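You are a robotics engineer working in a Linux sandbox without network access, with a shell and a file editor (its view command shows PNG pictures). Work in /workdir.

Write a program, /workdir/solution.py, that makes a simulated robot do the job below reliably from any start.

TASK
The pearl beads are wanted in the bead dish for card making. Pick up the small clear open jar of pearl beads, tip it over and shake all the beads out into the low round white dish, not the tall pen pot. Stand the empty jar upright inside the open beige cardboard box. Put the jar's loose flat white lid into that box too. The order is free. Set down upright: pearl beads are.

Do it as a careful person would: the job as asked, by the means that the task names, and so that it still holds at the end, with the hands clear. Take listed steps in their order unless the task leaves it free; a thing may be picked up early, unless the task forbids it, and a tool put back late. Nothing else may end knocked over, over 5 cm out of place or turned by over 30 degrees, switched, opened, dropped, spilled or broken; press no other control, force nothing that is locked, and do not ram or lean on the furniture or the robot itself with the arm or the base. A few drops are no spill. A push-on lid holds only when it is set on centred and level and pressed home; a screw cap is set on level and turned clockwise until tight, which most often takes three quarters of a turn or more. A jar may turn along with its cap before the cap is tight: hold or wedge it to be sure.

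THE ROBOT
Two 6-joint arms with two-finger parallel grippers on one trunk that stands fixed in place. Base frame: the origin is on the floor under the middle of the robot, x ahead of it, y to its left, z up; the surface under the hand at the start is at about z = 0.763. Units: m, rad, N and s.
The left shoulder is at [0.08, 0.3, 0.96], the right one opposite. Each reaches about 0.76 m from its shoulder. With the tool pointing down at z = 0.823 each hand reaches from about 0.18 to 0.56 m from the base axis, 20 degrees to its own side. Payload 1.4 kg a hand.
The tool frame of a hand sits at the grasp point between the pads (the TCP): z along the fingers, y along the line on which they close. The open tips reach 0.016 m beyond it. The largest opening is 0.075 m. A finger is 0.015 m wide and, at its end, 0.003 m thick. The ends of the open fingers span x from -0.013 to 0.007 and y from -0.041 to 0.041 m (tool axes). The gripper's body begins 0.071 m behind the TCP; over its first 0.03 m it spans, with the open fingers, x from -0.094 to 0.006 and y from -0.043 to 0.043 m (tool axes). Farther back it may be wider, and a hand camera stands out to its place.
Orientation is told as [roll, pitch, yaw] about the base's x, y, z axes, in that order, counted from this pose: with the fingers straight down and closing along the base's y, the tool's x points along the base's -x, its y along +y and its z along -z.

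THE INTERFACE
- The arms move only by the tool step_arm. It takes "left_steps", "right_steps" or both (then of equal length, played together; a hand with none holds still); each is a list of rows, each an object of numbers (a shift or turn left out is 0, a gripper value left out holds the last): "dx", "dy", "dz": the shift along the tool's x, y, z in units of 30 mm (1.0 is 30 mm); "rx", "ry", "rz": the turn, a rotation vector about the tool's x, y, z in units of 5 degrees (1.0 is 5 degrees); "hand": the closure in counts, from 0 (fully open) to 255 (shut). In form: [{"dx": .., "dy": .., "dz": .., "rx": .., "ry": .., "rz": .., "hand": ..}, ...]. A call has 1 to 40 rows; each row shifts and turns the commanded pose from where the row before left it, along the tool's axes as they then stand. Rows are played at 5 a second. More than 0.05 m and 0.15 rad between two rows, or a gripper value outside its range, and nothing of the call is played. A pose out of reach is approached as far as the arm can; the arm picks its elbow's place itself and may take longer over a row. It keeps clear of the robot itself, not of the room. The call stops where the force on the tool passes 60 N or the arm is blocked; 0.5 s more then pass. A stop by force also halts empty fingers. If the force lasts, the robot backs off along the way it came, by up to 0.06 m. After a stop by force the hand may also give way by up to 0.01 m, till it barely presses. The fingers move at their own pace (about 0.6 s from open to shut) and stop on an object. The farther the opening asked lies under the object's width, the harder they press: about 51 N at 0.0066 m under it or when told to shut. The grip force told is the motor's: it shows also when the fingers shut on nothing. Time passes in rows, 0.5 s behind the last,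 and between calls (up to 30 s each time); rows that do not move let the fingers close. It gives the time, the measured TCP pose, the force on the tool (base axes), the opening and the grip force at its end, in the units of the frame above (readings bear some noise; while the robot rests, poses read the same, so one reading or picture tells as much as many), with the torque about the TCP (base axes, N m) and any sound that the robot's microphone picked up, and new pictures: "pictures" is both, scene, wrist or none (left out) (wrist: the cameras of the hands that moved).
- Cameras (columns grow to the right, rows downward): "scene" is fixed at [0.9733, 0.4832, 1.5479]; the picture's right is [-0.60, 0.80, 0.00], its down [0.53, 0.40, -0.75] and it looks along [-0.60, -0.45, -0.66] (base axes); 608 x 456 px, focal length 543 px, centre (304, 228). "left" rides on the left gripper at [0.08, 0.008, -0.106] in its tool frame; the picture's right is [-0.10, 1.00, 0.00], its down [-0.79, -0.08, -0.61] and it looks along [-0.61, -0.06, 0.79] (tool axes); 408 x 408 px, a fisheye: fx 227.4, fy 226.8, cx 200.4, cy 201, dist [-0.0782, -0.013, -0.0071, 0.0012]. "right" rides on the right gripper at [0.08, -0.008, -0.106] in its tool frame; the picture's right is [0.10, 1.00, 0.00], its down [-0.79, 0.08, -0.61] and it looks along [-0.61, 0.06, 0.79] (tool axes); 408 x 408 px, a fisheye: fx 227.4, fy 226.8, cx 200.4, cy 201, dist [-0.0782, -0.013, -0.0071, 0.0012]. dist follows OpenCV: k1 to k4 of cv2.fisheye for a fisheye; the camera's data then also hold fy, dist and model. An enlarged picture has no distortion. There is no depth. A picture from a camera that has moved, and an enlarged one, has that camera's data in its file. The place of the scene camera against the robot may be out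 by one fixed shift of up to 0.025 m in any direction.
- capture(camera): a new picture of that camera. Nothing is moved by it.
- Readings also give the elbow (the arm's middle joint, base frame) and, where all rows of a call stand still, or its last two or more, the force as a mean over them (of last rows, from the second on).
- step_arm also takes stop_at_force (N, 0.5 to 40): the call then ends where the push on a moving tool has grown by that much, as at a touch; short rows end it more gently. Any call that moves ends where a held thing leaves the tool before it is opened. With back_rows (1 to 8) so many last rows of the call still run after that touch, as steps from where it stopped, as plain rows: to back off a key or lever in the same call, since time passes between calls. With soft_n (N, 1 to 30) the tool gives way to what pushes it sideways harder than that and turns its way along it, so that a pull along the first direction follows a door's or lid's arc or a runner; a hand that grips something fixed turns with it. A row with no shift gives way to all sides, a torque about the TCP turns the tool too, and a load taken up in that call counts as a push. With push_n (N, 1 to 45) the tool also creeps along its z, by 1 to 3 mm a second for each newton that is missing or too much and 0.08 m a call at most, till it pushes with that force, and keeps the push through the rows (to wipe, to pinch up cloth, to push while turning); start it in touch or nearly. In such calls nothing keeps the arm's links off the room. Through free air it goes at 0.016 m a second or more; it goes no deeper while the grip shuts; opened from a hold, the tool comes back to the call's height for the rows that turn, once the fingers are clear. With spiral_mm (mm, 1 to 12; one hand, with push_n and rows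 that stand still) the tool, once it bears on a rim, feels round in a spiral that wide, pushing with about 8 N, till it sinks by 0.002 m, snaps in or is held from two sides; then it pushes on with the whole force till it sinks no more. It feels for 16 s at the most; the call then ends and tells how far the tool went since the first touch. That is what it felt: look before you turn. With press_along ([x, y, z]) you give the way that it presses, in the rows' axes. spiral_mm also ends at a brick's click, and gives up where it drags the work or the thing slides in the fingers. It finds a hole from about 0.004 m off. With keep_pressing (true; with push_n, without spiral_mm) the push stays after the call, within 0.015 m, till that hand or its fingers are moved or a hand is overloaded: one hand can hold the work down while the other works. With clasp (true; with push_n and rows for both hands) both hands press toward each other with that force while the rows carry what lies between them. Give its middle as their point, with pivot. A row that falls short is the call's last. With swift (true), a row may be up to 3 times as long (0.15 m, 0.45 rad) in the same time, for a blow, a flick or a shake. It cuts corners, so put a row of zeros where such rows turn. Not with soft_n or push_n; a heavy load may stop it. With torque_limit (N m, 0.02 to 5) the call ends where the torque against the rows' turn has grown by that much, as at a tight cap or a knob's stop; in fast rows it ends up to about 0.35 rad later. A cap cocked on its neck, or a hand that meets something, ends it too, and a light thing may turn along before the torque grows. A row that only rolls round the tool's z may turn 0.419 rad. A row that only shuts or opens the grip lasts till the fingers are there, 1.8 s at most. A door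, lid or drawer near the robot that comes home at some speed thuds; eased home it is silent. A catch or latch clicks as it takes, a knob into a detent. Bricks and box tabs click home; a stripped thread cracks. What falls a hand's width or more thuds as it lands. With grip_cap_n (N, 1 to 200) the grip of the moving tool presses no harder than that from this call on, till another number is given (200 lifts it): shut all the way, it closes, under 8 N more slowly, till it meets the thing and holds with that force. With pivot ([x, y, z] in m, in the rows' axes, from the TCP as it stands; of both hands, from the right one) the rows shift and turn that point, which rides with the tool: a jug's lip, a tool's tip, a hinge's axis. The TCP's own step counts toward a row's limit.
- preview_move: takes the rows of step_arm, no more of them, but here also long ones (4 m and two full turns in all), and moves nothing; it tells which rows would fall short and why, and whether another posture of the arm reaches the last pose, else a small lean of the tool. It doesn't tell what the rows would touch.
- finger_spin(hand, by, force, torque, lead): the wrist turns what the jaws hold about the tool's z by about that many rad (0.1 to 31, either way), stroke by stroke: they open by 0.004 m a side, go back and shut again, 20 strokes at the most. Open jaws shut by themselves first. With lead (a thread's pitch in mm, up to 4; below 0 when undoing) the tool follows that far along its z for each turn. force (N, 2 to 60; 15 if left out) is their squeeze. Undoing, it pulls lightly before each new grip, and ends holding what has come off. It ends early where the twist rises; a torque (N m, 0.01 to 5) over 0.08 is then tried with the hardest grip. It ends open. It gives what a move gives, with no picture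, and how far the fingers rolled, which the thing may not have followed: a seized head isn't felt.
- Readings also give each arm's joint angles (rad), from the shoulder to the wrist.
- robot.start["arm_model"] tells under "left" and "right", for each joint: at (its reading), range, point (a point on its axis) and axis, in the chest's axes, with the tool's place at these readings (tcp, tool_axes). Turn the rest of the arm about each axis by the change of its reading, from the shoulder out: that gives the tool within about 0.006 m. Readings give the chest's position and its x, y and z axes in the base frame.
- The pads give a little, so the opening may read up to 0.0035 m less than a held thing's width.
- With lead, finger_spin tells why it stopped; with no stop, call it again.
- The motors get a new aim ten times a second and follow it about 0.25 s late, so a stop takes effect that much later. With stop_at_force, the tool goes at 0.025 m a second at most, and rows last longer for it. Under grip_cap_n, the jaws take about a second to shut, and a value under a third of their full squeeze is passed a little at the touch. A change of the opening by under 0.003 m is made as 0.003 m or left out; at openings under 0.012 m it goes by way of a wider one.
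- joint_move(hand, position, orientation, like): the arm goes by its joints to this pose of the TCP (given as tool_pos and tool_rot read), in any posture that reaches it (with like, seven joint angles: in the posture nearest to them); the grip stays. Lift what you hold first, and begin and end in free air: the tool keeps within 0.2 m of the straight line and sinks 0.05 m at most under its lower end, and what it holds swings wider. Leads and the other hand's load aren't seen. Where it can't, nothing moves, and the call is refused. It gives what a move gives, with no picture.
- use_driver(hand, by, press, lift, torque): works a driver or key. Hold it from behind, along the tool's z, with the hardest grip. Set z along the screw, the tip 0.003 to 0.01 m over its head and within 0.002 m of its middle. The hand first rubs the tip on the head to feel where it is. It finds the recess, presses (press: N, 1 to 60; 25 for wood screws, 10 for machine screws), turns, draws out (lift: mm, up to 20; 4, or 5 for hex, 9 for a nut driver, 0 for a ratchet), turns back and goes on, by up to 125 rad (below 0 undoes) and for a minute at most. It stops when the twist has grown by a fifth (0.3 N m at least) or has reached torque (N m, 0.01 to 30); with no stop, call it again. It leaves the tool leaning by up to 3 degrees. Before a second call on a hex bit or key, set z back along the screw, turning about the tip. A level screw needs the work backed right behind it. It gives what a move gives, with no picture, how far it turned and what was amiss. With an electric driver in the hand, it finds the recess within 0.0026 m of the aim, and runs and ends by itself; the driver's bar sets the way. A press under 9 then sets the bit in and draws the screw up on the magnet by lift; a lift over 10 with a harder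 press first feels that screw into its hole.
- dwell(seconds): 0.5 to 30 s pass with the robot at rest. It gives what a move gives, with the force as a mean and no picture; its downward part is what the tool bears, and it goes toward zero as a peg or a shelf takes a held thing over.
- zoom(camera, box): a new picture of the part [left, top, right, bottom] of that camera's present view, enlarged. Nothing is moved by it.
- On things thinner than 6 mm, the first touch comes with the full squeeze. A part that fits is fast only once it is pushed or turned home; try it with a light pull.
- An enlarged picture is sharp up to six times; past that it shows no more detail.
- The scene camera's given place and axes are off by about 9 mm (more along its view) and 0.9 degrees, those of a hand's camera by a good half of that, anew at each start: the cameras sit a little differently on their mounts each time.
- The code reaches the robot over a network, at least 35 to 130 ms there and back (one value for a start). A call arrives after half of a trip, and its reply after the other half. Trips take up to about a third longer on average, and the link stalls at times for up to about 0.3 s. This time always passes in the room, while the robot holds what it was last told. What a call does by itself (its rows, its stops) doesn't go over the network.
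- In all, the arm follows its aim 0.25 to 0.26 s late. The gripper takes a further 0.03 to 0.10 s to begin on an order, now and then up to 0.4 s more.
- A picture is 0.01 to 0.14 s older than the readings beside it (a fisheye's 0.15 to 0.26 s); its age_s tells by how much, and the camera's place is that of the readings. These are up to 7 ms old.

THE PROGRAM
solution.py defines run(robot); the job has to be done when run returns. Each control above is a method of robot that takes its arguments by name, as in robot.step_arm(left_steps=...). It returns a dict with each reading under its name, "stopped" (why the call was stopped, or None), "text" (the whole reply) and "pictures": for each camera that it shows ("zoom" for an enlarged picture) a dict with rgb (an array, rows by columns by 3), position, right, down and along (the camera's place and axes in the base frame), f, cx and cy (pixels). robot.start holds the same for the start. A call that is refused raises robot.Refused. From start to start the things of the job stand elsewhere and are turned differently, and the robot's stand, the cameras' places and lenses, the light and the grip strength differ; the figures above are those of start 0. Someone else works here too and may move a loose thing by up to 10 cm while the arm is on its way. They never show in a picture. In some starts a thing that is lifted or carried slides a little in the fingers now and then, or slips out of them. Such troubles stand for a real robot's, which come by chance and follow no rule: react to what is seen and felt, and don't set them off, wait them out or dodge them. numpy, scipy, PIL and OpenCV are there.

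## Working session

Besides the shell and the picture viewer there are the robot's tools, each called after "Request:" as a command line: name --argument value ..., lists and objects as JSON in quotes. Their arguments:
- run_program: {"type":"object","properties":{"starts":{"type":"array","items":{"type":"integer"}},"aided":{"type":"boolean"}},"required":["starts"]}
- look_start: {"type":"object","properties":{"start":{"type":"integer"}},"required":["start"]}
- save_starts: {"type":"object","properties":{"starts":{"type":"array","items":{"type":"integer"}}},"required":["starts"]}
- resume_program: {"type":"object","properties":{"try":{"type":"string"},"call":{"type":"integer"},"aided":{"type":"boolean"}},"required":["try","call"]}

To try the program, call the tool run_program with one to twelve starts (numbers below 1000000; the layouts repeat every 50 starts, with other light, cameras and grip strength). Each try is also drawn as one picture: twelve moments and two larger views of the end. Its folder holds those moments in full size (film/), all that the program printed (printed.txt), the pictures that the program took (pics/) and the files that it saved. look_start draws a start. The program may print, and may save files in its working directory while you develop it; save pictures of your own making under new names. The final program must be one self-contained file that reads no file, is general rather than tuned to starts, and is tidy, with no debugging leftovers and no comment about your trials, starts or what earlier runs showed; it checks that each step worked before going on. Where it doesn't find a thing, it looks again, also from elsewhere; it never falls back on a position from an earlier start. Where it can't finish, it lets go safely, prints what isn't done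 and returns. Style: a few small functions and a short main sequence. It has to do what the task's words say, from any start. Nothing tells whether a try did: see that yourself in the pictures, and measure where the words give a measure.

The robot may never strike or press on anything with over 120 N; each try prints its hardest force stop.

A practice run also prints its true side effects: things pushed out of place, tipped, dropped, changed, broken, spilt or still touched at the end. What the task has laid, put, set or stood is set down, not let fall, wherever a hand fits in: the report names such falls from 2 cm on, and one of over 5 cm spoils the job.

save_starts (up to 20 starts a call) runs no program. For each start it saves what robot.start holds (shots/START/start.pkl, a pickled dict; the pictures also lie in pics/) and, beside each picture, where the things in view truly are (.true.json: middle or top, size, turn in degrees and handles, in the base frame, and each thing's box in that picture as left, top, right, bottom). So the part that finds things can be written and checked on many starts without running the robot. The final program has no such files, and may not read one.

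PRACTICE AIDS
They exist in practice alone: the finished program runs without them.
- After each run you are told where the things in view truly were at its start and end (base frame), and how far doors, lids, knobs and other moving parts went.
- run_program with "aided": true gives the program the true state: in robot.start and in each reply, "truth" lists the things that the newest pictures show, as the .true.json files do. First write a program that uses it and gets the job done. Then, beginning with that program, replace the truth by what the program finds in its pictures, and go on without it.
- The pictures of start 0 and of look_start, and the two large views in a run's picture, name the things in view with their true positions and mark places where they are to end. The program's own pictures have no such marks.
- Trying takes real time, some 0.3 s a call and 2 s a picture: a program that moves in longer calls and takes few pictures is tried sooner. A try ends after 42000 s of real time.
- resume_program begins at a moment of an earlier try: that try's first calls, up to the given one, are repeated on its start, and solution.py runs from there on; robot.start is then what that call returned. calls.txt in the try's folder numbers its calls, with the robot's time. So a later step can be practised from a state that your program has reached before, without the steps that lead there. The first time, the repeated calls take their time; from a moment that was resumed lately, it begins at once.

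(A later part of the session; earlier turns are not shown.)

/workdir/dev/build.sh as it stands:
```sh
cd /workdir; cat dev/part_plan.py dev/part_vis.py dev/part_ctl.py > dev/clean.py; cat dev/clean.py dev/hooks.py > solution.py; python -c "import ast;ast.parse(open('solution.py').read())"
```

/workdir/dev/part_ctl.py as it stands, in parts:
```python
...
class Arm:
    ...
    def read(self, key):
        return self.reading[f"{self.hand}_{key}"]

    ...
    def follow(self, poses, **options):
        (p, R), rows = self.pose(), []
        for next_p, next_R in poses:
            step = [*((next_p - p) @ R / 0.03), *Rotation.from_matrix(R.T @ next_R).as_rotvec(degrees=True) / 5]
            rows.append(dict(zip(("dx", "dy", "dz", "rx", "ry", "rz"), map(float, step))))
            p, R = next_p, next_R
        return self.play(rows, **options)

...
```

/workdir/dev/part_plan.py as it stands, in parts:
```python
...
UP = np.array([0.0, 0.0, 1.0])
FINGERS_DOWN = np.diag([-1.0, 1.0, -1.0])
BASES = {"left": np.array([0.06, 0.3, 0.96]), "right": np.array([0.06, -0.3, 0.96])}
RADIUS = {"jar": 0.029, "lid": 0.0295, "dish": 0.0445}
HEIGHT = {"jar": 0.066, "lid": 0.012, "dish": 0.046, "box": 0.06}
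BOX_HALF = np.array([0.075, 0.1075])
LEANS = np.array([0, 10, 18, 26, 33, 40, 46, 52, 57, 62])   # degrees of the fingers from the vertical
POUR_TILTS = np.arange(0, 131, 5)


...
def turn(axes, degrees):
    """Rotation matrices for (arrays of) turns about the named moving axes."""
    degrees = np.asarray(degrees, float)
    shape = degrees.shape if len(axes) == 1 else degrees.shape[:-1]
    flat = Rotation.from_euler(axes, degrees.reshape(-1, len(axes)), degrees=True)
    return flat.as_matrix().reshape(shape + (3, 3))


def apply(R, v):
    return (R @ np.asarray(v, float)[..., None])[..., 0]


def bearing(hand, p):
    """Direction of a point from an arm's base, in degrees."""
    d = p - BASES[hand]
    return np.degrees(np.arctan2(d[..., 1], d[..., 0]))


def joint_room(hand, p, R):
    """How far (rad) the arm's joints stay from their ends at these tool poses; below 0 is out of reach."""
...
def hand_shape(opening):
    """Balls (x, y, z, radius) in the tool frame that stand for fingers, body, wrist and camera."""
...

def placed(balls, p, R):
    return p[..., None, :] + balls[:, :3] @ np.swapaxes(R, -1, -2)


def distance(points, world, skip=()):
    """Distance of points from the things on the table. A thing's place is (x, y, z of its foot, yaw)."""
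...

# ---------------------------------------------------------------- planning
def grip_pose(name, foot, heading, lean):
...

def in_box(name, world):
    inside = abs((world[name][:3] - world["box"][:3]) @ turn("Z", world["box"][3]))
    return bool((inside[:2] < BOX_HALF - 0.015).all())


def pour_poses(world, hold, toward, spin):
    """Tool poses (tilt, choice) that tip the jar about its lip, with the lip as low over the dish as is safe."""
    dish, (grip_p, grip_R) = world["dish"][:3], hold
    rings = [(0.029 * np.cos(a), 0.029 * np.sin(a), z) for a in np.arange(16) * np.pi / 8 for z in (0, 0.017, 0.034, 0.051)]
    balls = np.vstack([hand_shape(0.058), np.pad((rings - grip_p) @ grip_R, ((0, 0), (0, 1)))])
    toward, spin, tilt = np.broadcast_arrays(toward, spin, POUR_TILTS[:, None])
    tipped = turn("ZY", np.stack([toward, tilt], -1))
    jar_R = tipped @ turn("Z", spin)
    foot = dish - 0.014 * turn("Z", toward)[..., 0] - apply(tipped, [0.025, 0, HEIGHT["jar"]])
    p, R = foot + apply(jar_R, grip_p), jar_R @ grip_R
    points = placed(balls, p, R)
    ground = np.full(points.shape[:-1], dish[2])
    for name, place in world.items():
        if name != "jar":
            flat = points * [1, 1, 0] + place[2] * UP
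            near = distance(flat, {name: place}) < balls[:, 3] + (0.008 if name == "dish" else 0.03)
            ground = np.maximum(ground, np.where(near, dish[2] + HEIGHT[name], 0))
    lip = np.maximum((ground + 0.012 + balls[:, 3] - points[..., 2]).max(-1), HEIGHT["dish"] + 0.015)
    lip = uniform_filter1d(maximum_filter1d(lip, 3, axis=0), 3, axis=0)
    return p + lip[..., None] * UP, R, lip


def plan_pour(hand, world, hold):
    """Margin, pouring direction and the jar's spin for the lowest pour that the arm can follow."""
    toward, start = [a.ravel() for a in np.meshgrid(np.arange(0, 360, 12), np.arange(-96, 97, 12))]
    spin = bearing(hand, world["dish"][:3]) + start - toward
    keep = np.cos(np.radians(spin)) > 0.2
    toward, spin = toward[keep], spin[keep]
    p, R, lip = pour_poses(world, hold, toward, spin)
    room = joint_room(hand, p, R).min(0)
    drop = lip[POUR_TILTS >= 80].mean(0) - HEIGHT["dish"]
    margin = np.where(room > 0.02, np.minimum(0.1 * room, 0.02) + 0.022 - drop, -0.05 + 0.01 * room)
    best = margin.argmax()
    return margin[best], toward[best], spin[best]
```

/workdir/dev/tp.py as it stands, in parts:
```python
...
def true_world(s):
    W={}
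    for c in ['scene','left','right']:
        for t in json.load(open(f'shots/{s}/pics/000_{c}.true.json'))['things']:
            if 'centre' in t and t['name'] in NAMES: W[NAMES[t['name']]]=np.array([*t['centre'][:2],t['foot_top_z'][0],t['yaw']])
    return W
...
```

View /workdir/dev/out/a.png

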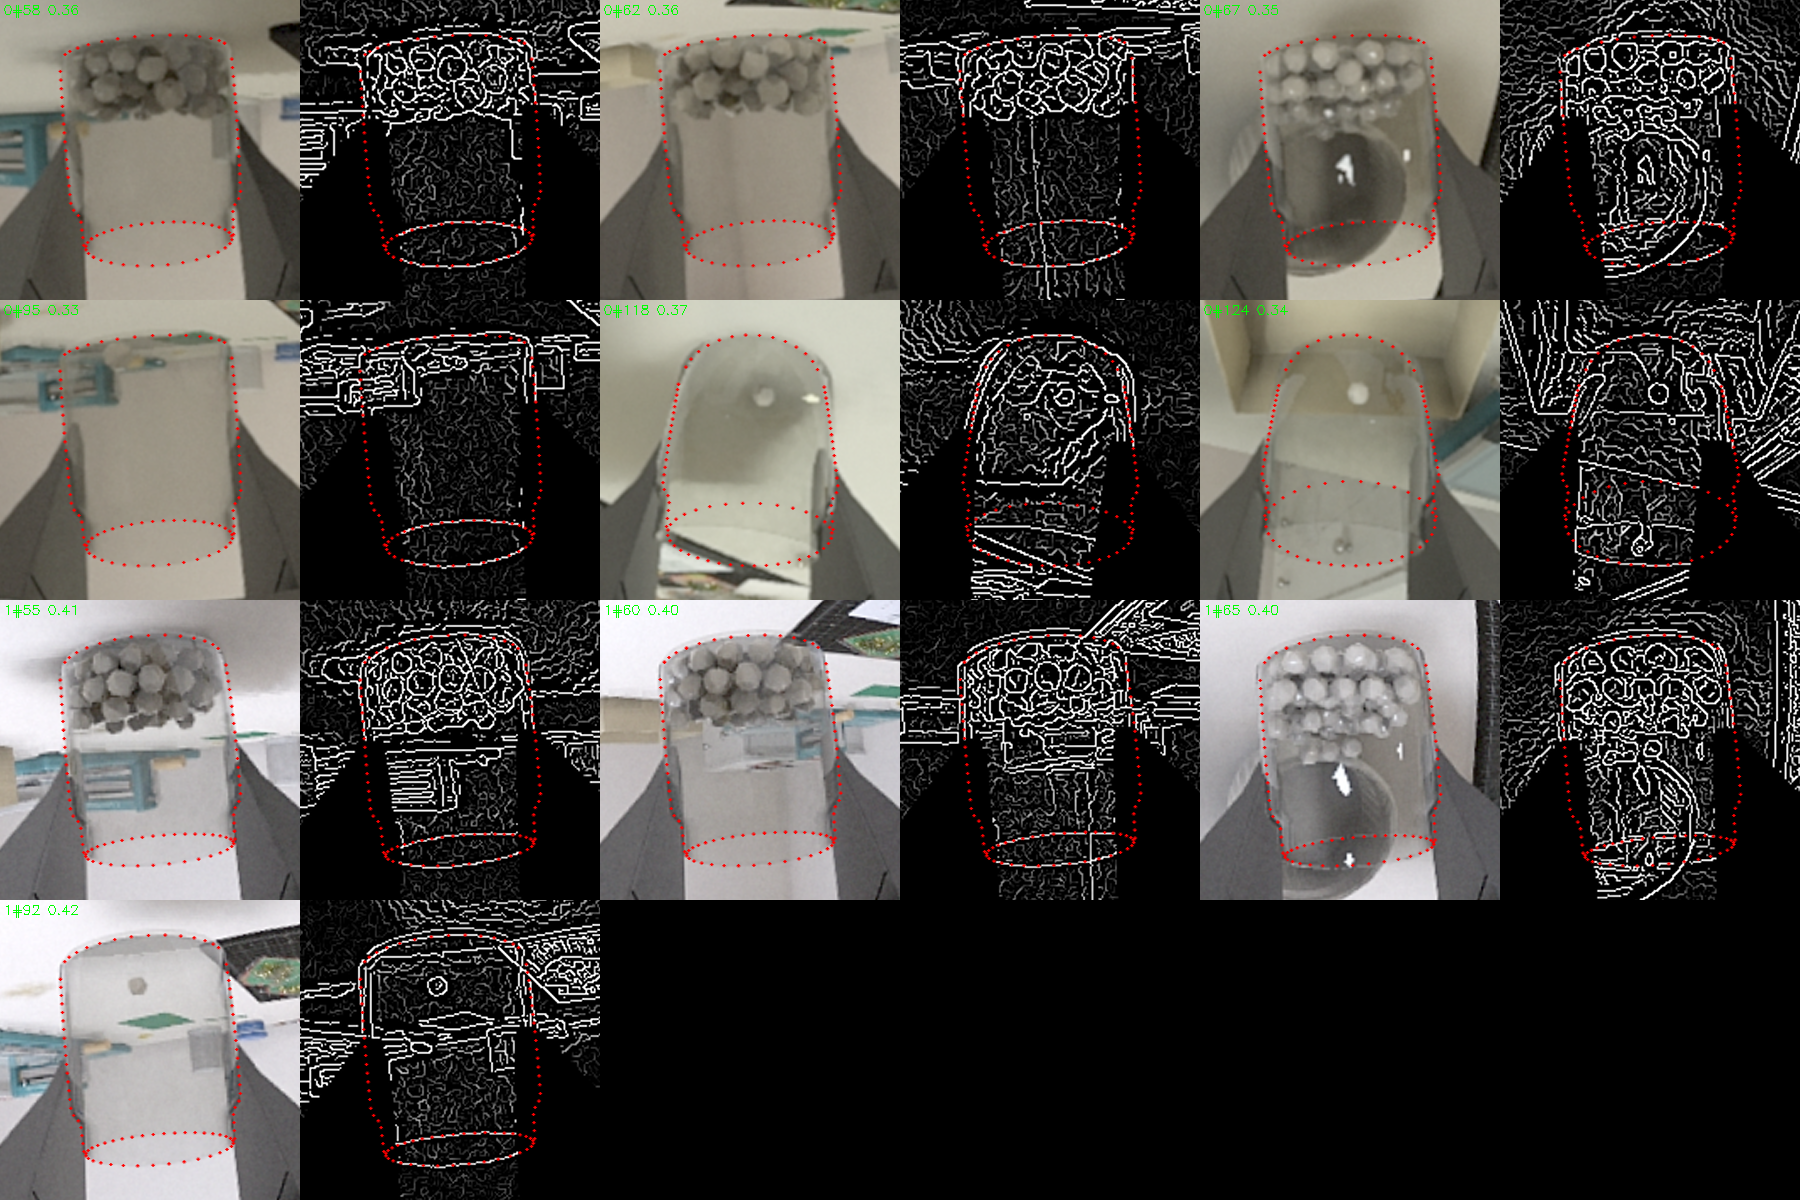

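```bash
cd /workdir; cp dev/part_plan.py dev/old_plan.py; cp dev/part_vis.py dev/old_vis.py; cp dev/part_ctl.py dev/old_ctl.py
python - <<'E'
s=open('dev/part_plan.py').read()
head=s[:s.index('# ---------------------------------------------------------------- planning')]
head=head.replace('''POUR_TILTS = np.arange(0, 131, 5)
''','''POUR_LEAN = 57
POUR_TILTS = np.arange(0, 131, 5)
LOOK_TILT = 50      # no bead leaves the jar up to this tilt
HOVER = 0.1         # height at which things are carried
AMPLE = 0.009       # safety margin that needs no bettering
HOPELESS = -0.03    # margin of what is out of reach
''')
head=head.replace('''def placed(balls, p, R):''','''def held_shape(name, hold):
    """Balls in the tool frame that stand for a held thing. hold is the tool's pose in the thing's frame."""
    rings = [RADIUS[name] * turn("Z", a)[:, 0] + z * UP for a in range(0, 360, 24) for z in np.linspace(0, HEIGHT[name], 5)]
    return np.pad((rings - hold[0]) @ hold[1], ((0, 0), (0, 1)))


def placed(balls, p, R):''')
plan='''def in_box(name, world):
    if name not in world or "box" not in world:
        return False
    inside = abs((world[name][:3] - world["box"][:3]) @ turn("Z", world["box"][3]))
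    return bool((inside[:2] < BOX_HALF - 0.015).all())


# ---------------------------------------------------------------- planning
def grip_pose(name, foot, heading, lean):
    """Tool pose that grips a thing standing at foot, with the fingers leaning toward heading."""
    R = turn("ZY", np.stack(np.broadcast_arrays(heading, -lean), -1)) @ FINGERS_DOWN
    if name == "lid":
        return foot + 0.0075 * UP - 0.0095 * R[..., 2], R
    return foot + 0.044 * UP + 0.004 * R[..., 2], R


def way_out(R):
    """The way from a grip into free air: up, and back the more the fingers lean."""
    return UP - 0.3 * R[..., 2] * [1, 1, 0]


def rate_grips(hand, name, feet, world):
    """Safety margins (m) and best headings for gripping or setting down a thing, by place and lean."""
    feet = np.asarray(feet)[:, None, None, :3]
    aside = np.arange(-84, 85, 12)
    heading = bearing(hand, feet) + aside
    p, R = grip_pose(name, feet, heading, LEANS[:, None])
    balls = hand_shape(0.075)
    room = np.minimum(joint_room(hand, p, R), joint_room(hand, p + HOVER * way_out(R), R))
    ok = room > 0
    margin = np.where(ok, np.minimum(0.12 * room + 0.003, 0.022), HOPELESS)
    points, out = placed(balls, p[ok], R[ok]), way_out(R[ok])[:, None]
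    over_table = points[..., 2] - balls[:, 3] - feet[0, 0, 0, 2]
    gaps = [over_table[:, balls[:, 2] < -0.05].min(-1) + 0.002]
    gaps += [(distance(points + rise * out, world, [name]) - balls[:, 3]).min(-1) for rise in (0, 0.02, 0.045)]
    margin[ok] = np.minimum(margin[ok], np.min(gaps, axis=0))
    margin -= 2e-5 * abs(aside)
    best = margin.argmax(-1)[..., None]
    return margin.max(-1), np.take_along_axis(np.broadcast_to(heading, margin.shape), best, -1)[..., 0]


def limited(rated, room):
    """Each hand's margins and headings, given the room that each place leaves."""
    return {hand: (np.minimum(m, room[:, None]) + 0.03 * room[:, None], h) for hand, (m, h) in rated.items()}


def rate_box(name, world):
    """Places in the box with, for each hand, the margins and headings of setting a thing down there."""
    grid = np.array([(x, y, 0.001) for x in np.linspace(-0.028, 0.028, 5) for y in np.linspace(-0.06, 0.06, 9)])
    spots = world["box"][:3] + grid @ turn("Z", world["box"][3]).T
    other = "jar" if name == "lid" else "lid"
    room = np.minimum((BOX_HALF - 0.003 - abs(grid[:, :2])).min(1),
                      np.linalg.norm(spots[:, :2] - world[other][:2], axis=1) - RADIUS[other]) - RADIUS[name]
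    if name == "lid" and not in_box("jar", world):
        for_jar = np.max([m.max(1) for m, _ in rate_box("jar", {**world, "lid": world["jar"]})[1].values()], axis=0)
        apart = np.linalg.norm(spots[:, None] - spots, axis=-1) - RADIUS["jar"] - RADIUS["lid"]
        room = np.minimum(room, np.minimum(apart, for_jar).max(1))
    return spots, limited({hand: rate_grips(hand, name, spots, world) for hand in BASES}, room)


def rate_table(name, world, spots, onward):
    """The same for places on the table, from which a new grip has to go on with the margins onward[hand][lean]."""
    rated = {hand: rate_grips(hand, name, spots, world) for hand in BASES}
    room = np.max([np.minimum(rated[hand][0], onward[hand]).max(1) for hand in BASES], axis=0)
    room = np.minimum(room, distance(spots + 0.005 * UP, world, [name]) - RADIUS[name] - 0.01)
    room[[in_box(name, {**world, name: spot}) for spot in spots]] = HOPELESS
    return spots, limited(rated, room)


def pour_poses(world, hold, toward, spin):
    """Tool poses (tilt, choice) that tip the jar about its lip, with the lip as low over the dish as is safe."""
    dish, (grip_p, grip_R) = world["dish"][:3], hold
    balls = np.vstack([hand_shape(0.058), held_shape("jar", hold)])
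    toward, spin, tilt = np.broadcast_arrays(toward, spin, POUR_TILTS[:, None])
    tipped = turn("ZY", np.stack([toward, tilt], -1))
    jar_R = tipped @ turn("Z", spin)
    foot = dish - 0.013 * turn("Z", toward)[..., 0] - apply(tipped, [0.025, 0, HEIGHT["jar"]])
    p, R = foot + apply(jar_R, grip_p), jar_R @ grip_R
    points = placed(balls, p, R)
    ground = np.full(points.shape[:-1], dish[2])
    for name in ("dish", "box"):
        near = distance(points * [1, 1, 0] + world[name][2] * UP, {name: world[name]}) < balls[:, 3] + 0.022
        ground = np.maximum(ground, dish[2] + near * HEIGHT[name])
    lip = (ground + 0.015 + balls[:, 3] - points[..., 2]).max(-1)
    lip = uniform_filter1d(maximum_filter1d(lip, 3, axis=0), 3, axis=0)
    return p + lip[..., None] * UP, R, lip


def beyond_dish(toward):
    """The shift of the tipped jar that gives the hand's camera a free view of the dish."""
    return 0.09 * turn("Z", toward)[..., 0] + 0.03 * UP


def plan_pour(hand, world, hold):
    """Margin, pouring direction and the jar's spin for the lowest pour that the arm can follow."""
    toward, start = [a.ravel() for a in np.meshgrid(np.arange(0, 360, 12), np.arange(-96, 97, 12))]
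    spin = bearing(hand, world["dish"][:3]) + start - toward
    keep = np.cos(np.radians(spin)) > 0.2
    toward, spin = toward[keep], spin[keep]
    p, R, lip = pour_poses(world, hold, toward, spin)
    early = POUR_TILTS <= LOOK_TILT
    room = np.minimum(joint_room(hand, p, R).min(0), joint_room(hand, p[early] + beyond_dish(toward), R[early]).min(0))
    drop = lip[POUR_TILTS >= 90].mean(0) - HEIGHT["dish"]
    margin = np.where(room > 0.02, np.minimum(0.1 * room, 0.015) + 0.5 * (0.035 - drop), HOPELESS + 0.01 * room)
    best = margin.argmax()
    return margin[best], toward[best], spin[best]


def rate_aim(name, world, full):
    """For each hand and lean, the margin of what is next to do with a thing: pouring from it, or boxing it."""
    if name == "jar" and full:
        hold = grip_pose("jar", np.zeros(3), 0, POUR_LEAN)
        return {hand: np.where(LEANS == POUR_LEAN, plan_pour(hand, world, hold)[0], HOPELESS) for hand in BASES}
    return {hand: margins.max(0) for hand, (margins, _) in rate_box(name, world)[1].items()}


def plan_grip(name, world, spots, full):
    """Margin, hand and lean to pick a thing up with: for its aim, or for a better place if that is much safer."""
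    def best(onward):
        margins = {hand: np.minimum(rate_grips(hand, name, [world[name]], world)[0][0], onward[hand]) - 2e-5 * LEANS
                   for hand in BASES}
        return max((m.max(), hand, m.argmax()) for hand, m in margins.items())

    aim = rate_aim(name, world, full)
    direct = best(aim)
    if direct[0] >= AMPLE:
        return direct
    relayed = best({hand: m.max(0) for hand, (m, _) in rate_table(name, world, spots, aim)[1].items()})
    return relayed if relayed[0] > direct[0] + 0.004 else direct


def plan_put(hand, lean, name, world, spots, full):
    """Margin, place and heading to set a held thing down with: in the box, or where a new grip does much better."""
    def best(places, rated):
        margins, headings = rated[hand]
        i = margins[:, lean].argmax()
        return margins[i, lean], places[i], headings[i, lean]

    direct = (-1, None, None) if name == "jar" and full else best(*rate_box(name, world))
    if direct[0] >= AMPLE:
        return direct
    relayed = best(*rate_table(name, world, spots, rate_aim(name, world, full)))
    return relayed if relayed[0] > direct[0] + 0.004 else direct


def spots_between(world):
    """Places between the things, which are sure to be on the table."""
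    shares = np.array([w for w in np.ndindex(7, 7, 7, 7) if sum(w) == 6]) / 6
    return shares @ np.array(list(world.values()))[:, :3]
'''
open('dev/part_plan.py','w').write(head+plan)
E
cat > dev/tp2.py <<'E'
import sys; sys.path.insert(0,'dev')
from tp import *
def sim(s):
    W=true_world(s); spots=spots_between(W); t0=time.time(); o=f'{s:2d}'; full=True
    for k in range(7):
        name='lid' if not in_box('lid',W) else 'jar'
        if name=='jar' and in_box('jar',W): break
        m,h,l=plan_grip(name,W,spots,full); o+=f' | {name} {h[0]}{LEANS[l]} {m*1000:.0f}'
        if name=='jar' and full:
            pm,tw,sp=plan_pour(h,W,grip_pose('jar',np.zeros(3),0,LEANS[l]))
            if LEANS[l]==POUR_LEAN and pm>0:
                lip=pour_poses(W,grip_pose('jar',np.zeros(3),0,57),tw,sp)[2][:,0]
                full=False; o+=f' POUR {pm*1000:.0f} tw{tw} sp{(sp+180)%360-180:.0f} lip{np.round((lip[[18,22,26]]-0.046)*1000).astype(int)}'
        m,spot,hd=plan_put(h,l,name,W,spots,full); W[name]=np.r_[spot,0]
        o+=f" {'box' if in_box(name,W) else 'tab'} {m*1000:.0f}"
    return o+' %.0fs'%(time.time()-t0)
if __name__=='__main__':
    from multiprocessing import Pool
    for o in Pool(2).imap(sim,[int(a) for a in sys.argv[1:]] or range(40)): print(o)
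E
OMP_NUM_THREADS=1 python dev/tp2.py
```

```text
 0 | lid r33 20 box 20 | jar l57 15 POUR 16 tw276 sp22 lip[24 29 49] box 11 2s
 1 | lid r40 16 box 16 | jar l57 15 POUR 16 tw264 sp22 lip[24 29 49] tab 16 | jar r26 15 box 16 4s
 2 | lid l33 19 box 19 | jar l57 15 POUR 16 tw276 sp23 lip[24 30 49] box 13 3s
 3 | lid r26 18 box 18 | jar l57 15 POUR 16 tw276 sp21 lip[24 29 49] box 13 3s
 4 | lid r33 18 box 19 | jar l57 15 POUR 16 tw252 sp22 lip[24 29 49] box 11 2s
 5 | lid l46 15 box 16 | jar l57 16 POUR 18 tw276 sp16 lip[23 24 47] tab 16 | jar r33 15 box 16 4s
 6 | lid r33 11 box 11 | jar l57 15 POUR 16 tw72 sp-23 lip[24 30 49] tab 13 | jar r40 12 box 13 3s
 7 | lid r33 19 box 20 | jar l57 16 POUR 18 tw60 sp-13 lip[23 20 46] tab 18 | jar r0 19 box 19 4s
 8 | lid r33 19 box 20 | jar l57 15 POUR 16 tw84 sp-22 lip[24 30 49] tab 18 | jar r18 18 box 18 4s
 9 | lid r46 9 box 10 | jar l57 14 POUR 16 tw276 sp24 lip[24 32 50] tab 16 | jar r33 15 box 16 2s
10 | lid r33 19 box 19 | jar l57 16 POUR 17 tw264 sp17 lip[23 25 47] box 10 2s
11 | lid r46 14 box 15 | jar l57 14 POUR 16 tw96 sp-24 lip[24 32 50] tab 16 | jar r33 15 box 16 3s
12 | lid r33 20 box 20 | jar l57 14 POUR 16 tw252 sp24 lip[24 32 50] tab 18 | jar r10 18 box 18 4s
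13 | lid r26 15 box 16 | jar l57 14 POUR 16 tw252 sp24 lip[24 32 50] tab 16 | jar r18 15 box 15 3s
14 | lid r33 18 box 18 | jar l57 16 POUR 18 tw84 sp-16 lip[23 21 47] box 12 2s
15 | lid r33 19 box 19 | jar l57 15 POUR 16 tw276 sp22 lip[24 30 49] box 14 2s
16 | lid r40 15 box 16 | jar l57 16 POUR 18 tw84 sp-14 lip[23 21 46] box 10 1s
17 | lid r26 18 box 19 | jar l57 16 POUR 17 tw252 sp17 lip[23 25 47] tab 18 | jar r18 18 box 18 4s
18 | lid r33 18 box 19 | jar l57 15 POUR 16 tw264 sp23 lip[24 30 49] tab 18 | jar r10 18 box 18 3s
19 | lid r33 21 box 21 | jar l57 16 POUR 18 tw84 sp-16 lip[23 24 47] box 13 2s
20 | lid r33 19 box 20 | jar l57 15 POUR 16 tw60 sp-21 lip[24 29 49] box 13 3s
21 | lid r46 15 box 16 | jar l57 16 POUR 17 tw264 sp12 lip[23 20 45] tab 16 | jar r26 15 box 16 5s
22 | lid r40 16 box 16 | jar l57 16 POUR 18 tw276 sp15 lip[23 21 46] tab 16 | jar r33 15 box 16 4s
23 | lid r33 16 box 16 | jar l57 15 POUR 16 tw96 sp-22 lip[24 29 49] tab 16 | jar r33 15 box 16 3s
24 | lid r26 7 box 8 | jar l57 16 POUR 17 tw276 sp21 lip[24 27 49] tab 18 | jar r52 17 box 18 4s
25 | lid r26 15 box 18 | jar l57 15 POUR 16 tw252 sp22 lip[24 29 49] tab 17 | jar r26 16 box 17 3s
26 | lid r26 5 box 7 | jar l57 16 POUR 17 tw276 sp18 lip[23 25 47] tab 9 | jar r52 8 box 9 3s
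27 | lid r26 18 box 18 | jar r57 6 tab 17 | jar l57 15 POUR 16 tw84 sp-22 lip[24 29 49] tab 18 | jar r18 17 box 17 6s
28 | lid r33 18 box 18 | jar l57 16 POUR 17 tw96 sp-17 lip[23 25 47] box 14 2s
29 | lid r33 18 box 18 | jar l57 16 POUR 18 tw84 sp-16 lip[23 24 47] tab 18 | jar r26 18 box 18 4s
30 | lid r33 18 box 18 | jar l57 7 POUR 9 tw72 sp-36 lip[28 41 80] tab 18 | jar r26 18 box 18 3s
31 | lid r33 19 box 20 | jar l57 16 POUR 17 tw252 sp17 lip[23 25 47] box 10 3s
32 | lid r33 4 box 4 | jar l57 -1 tab -0 | jar l57 -1 tab -0 | jar l57 -1 tab -0 | jar l57 -1 tab -0 | jar l57 -1 tab -0 | jar l57 -1 tab -0 12s
33 | lid r33 19 box 20 | jar l57 12 POUR 17 tw264 sp17 lip[23 25 47] box 12 3s
34 | lid r26 19 box 19 | jar r57 16 POUR 17 tw300 sp20 lip[23 26 48] box 13 2s
35 | lid r40 17 box 18 | jar l57 15 POUR 16 tw276 sp22 lip[24 30 49] box 9 2s
36 | lid r33 19 box 20 | jar r57 4 tab 18 | jar l57 16 POUR 17 tw264 sp17 lip[23 25 47] box 11 5s
37 | lid r33 5 box 6 | jar l57 16 POUR 17 tw84 sp-17 lip[23 25 47] box 3 4s
38 | lid r26 18 box 18 | jar l57 12 POUR 13 tw264 sp28 lip[25 35 65] tab 18 | jar r26 18 box 18 3s
39 | lid r33 20 box 20 | jar r46 12 tab 13 | jar l57 12 POUR 13 tw72 sp-28 lip[25 35 65] tab 18 | jar r0 20 box 20 7s
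```

```bash
cd /workdir; cat > dev/tp3.py <<'E'
import sys; sys.path.insert(0,'dev')
from tp import *
import part_plan as P
for s in [32,30,38,39,37,26,24,27,36]:
    W=true_world(s); print(s,{k:np.round(v[[0,1,3]],2).tolist() for k,v in W.items()})
    if s in (32,30,38,39):
      for mx in (130,120):
        P.POUR_TILTS=np.arange(0,mx+1,5)
        for h in BASES:
            for lean in (46,52,57,62):
                hold=grip_pose('jar',np.zeros(3),0,lean); pm,tw,sp=plan_pour(h,W,hold)
                if pm>-0.03: print('   ',mx,h,lean,round(pm*1000),tw,round((sp+180)%360-180),np.round((pour_poses(W,hold,tw,sp)[2][[18,22,-1],0]-0.046)*1000))
E
python dev/tp3.py
```

```text
32 {'jar': [0.61, -0.03, 56.0], 'dish': [0.63, 0.2, -120.0], 'lid': [0.51, 0.09, -94.0], 'box': [0.71, -0.19, 90.0]}
    130 left 57 0 72 -34 [27. 40. 67.]
    130 left 62 12 264 38 [28. 37. 62.]
    120 left 52 2 72 -46 [37. 71. 81.]
    120 left 57 12 264 38 [29. 46. 58.]
    120 left 62 17 84 -34 [27. 34. 39.]
30 {'jar': [0.64, 0.07, -54.0], 'dish': [0.6, 0.19, -101.0], 'lid': [0.5, 0.08, -89.0], 'box': [0.6, -0.28, -139.0]}
    130 left 52 -2 264 36 [30. 61. 86.]
    130 left 57 9 72 -36 [28. 41. 80.]
    130 left 62 14 72 -36 [27. 36. 49.]
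    120 left 46 -3 264 36 [37. 73. 82.]
    120 left 52 9 72 -36 [30. 57. 62.]
    120 left 57 14 72 -36 [28. 41. 45.]
    120 left 62 16 72 -36 [27. 36. 40.]
38 {'jar': [0.6, -0.07, -111.0], 'dish': [0.58, 0.22, -12.0], 'lid': [0.46, 0.08, -88.0], 'box': [0.57, -0.29, 141.0]}
    130 left 46 -7 84 -20 [26. 54. 84.]
    130 left 52 5 264 28 [26. 41. 81.]
    130 left 57 13 264 28 [25. 35. 65.]
    130 left 62 18 264 28 [25. 24. 45.]
    120 left 46 6 264 28 [30. 64. 78.]
    120 left 52 15 264 28 [26. 41. 46.]
    120 left 57 17 264 28 [25. 35. 40.]
    120 left 62 21 264 28 [25. 24. 27.]
39 {'jar': [0.67, -0.06, 21.0], 'dish': [0.58, 0.16, -101.0], 'lid': [0.46, 0.06, -96.0], 'box': [0.42, -0.22, -169.0]}
    130 left 46 -30 72 -28 [30. 64. 88.]
    130 left 52 5 72 -28 [26. 41. 81.]
    130 left 57 13 72 -28 [25. 35. 65.]
    130 left 62 17 72 -28 [25. 26. 45.]
    120 left 46 3 72 -28 [30. 64. 78.]
    120 left 52 15 72 -28 [26. 41. 46.]
    120 left 57 17 72 -28 [25. 35. 40.]
    120 left 62 20 72 -28 [25. 26. 34.]
37 {'jar': [0.42, 0.01, 23.0], 'dish': [0.51, 0.26, -49.0], 'lid': [0.41, 0.19, -83.0], 'box': [0.64, -0.05, -86.0]}
26 {'jar': [0.57, 0.02, 91.0], 'dish': [0.56, 0.35, -90.0], 'lid': [0.5, 0.1, -94.0], 'box': [0.68, -0.16, -59.0]}
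24 {'jar': [0.45, -0.0, -36.0], 'dish': [0.53, 0.37, -25.0], 'lid': [0.44, 0.12, -85.0], 'box': [0.66, -0.13, -99.0]}
27 {'jar': [0.73, -0.09, -33.0], 'dish': [0.48, 0.23, 21.0], 'lid': [0.5, 0.03, -94.0], 'box': [0.53, -0.23, 103.0]}
36 {'jar': [0.7, -0.01, 40.0], 'dish': [0.42, 0.26, -113.0], 'lid': [0.45, 0.12, -92.0], 'box': [0.48, -0.19, 30.0]}
```

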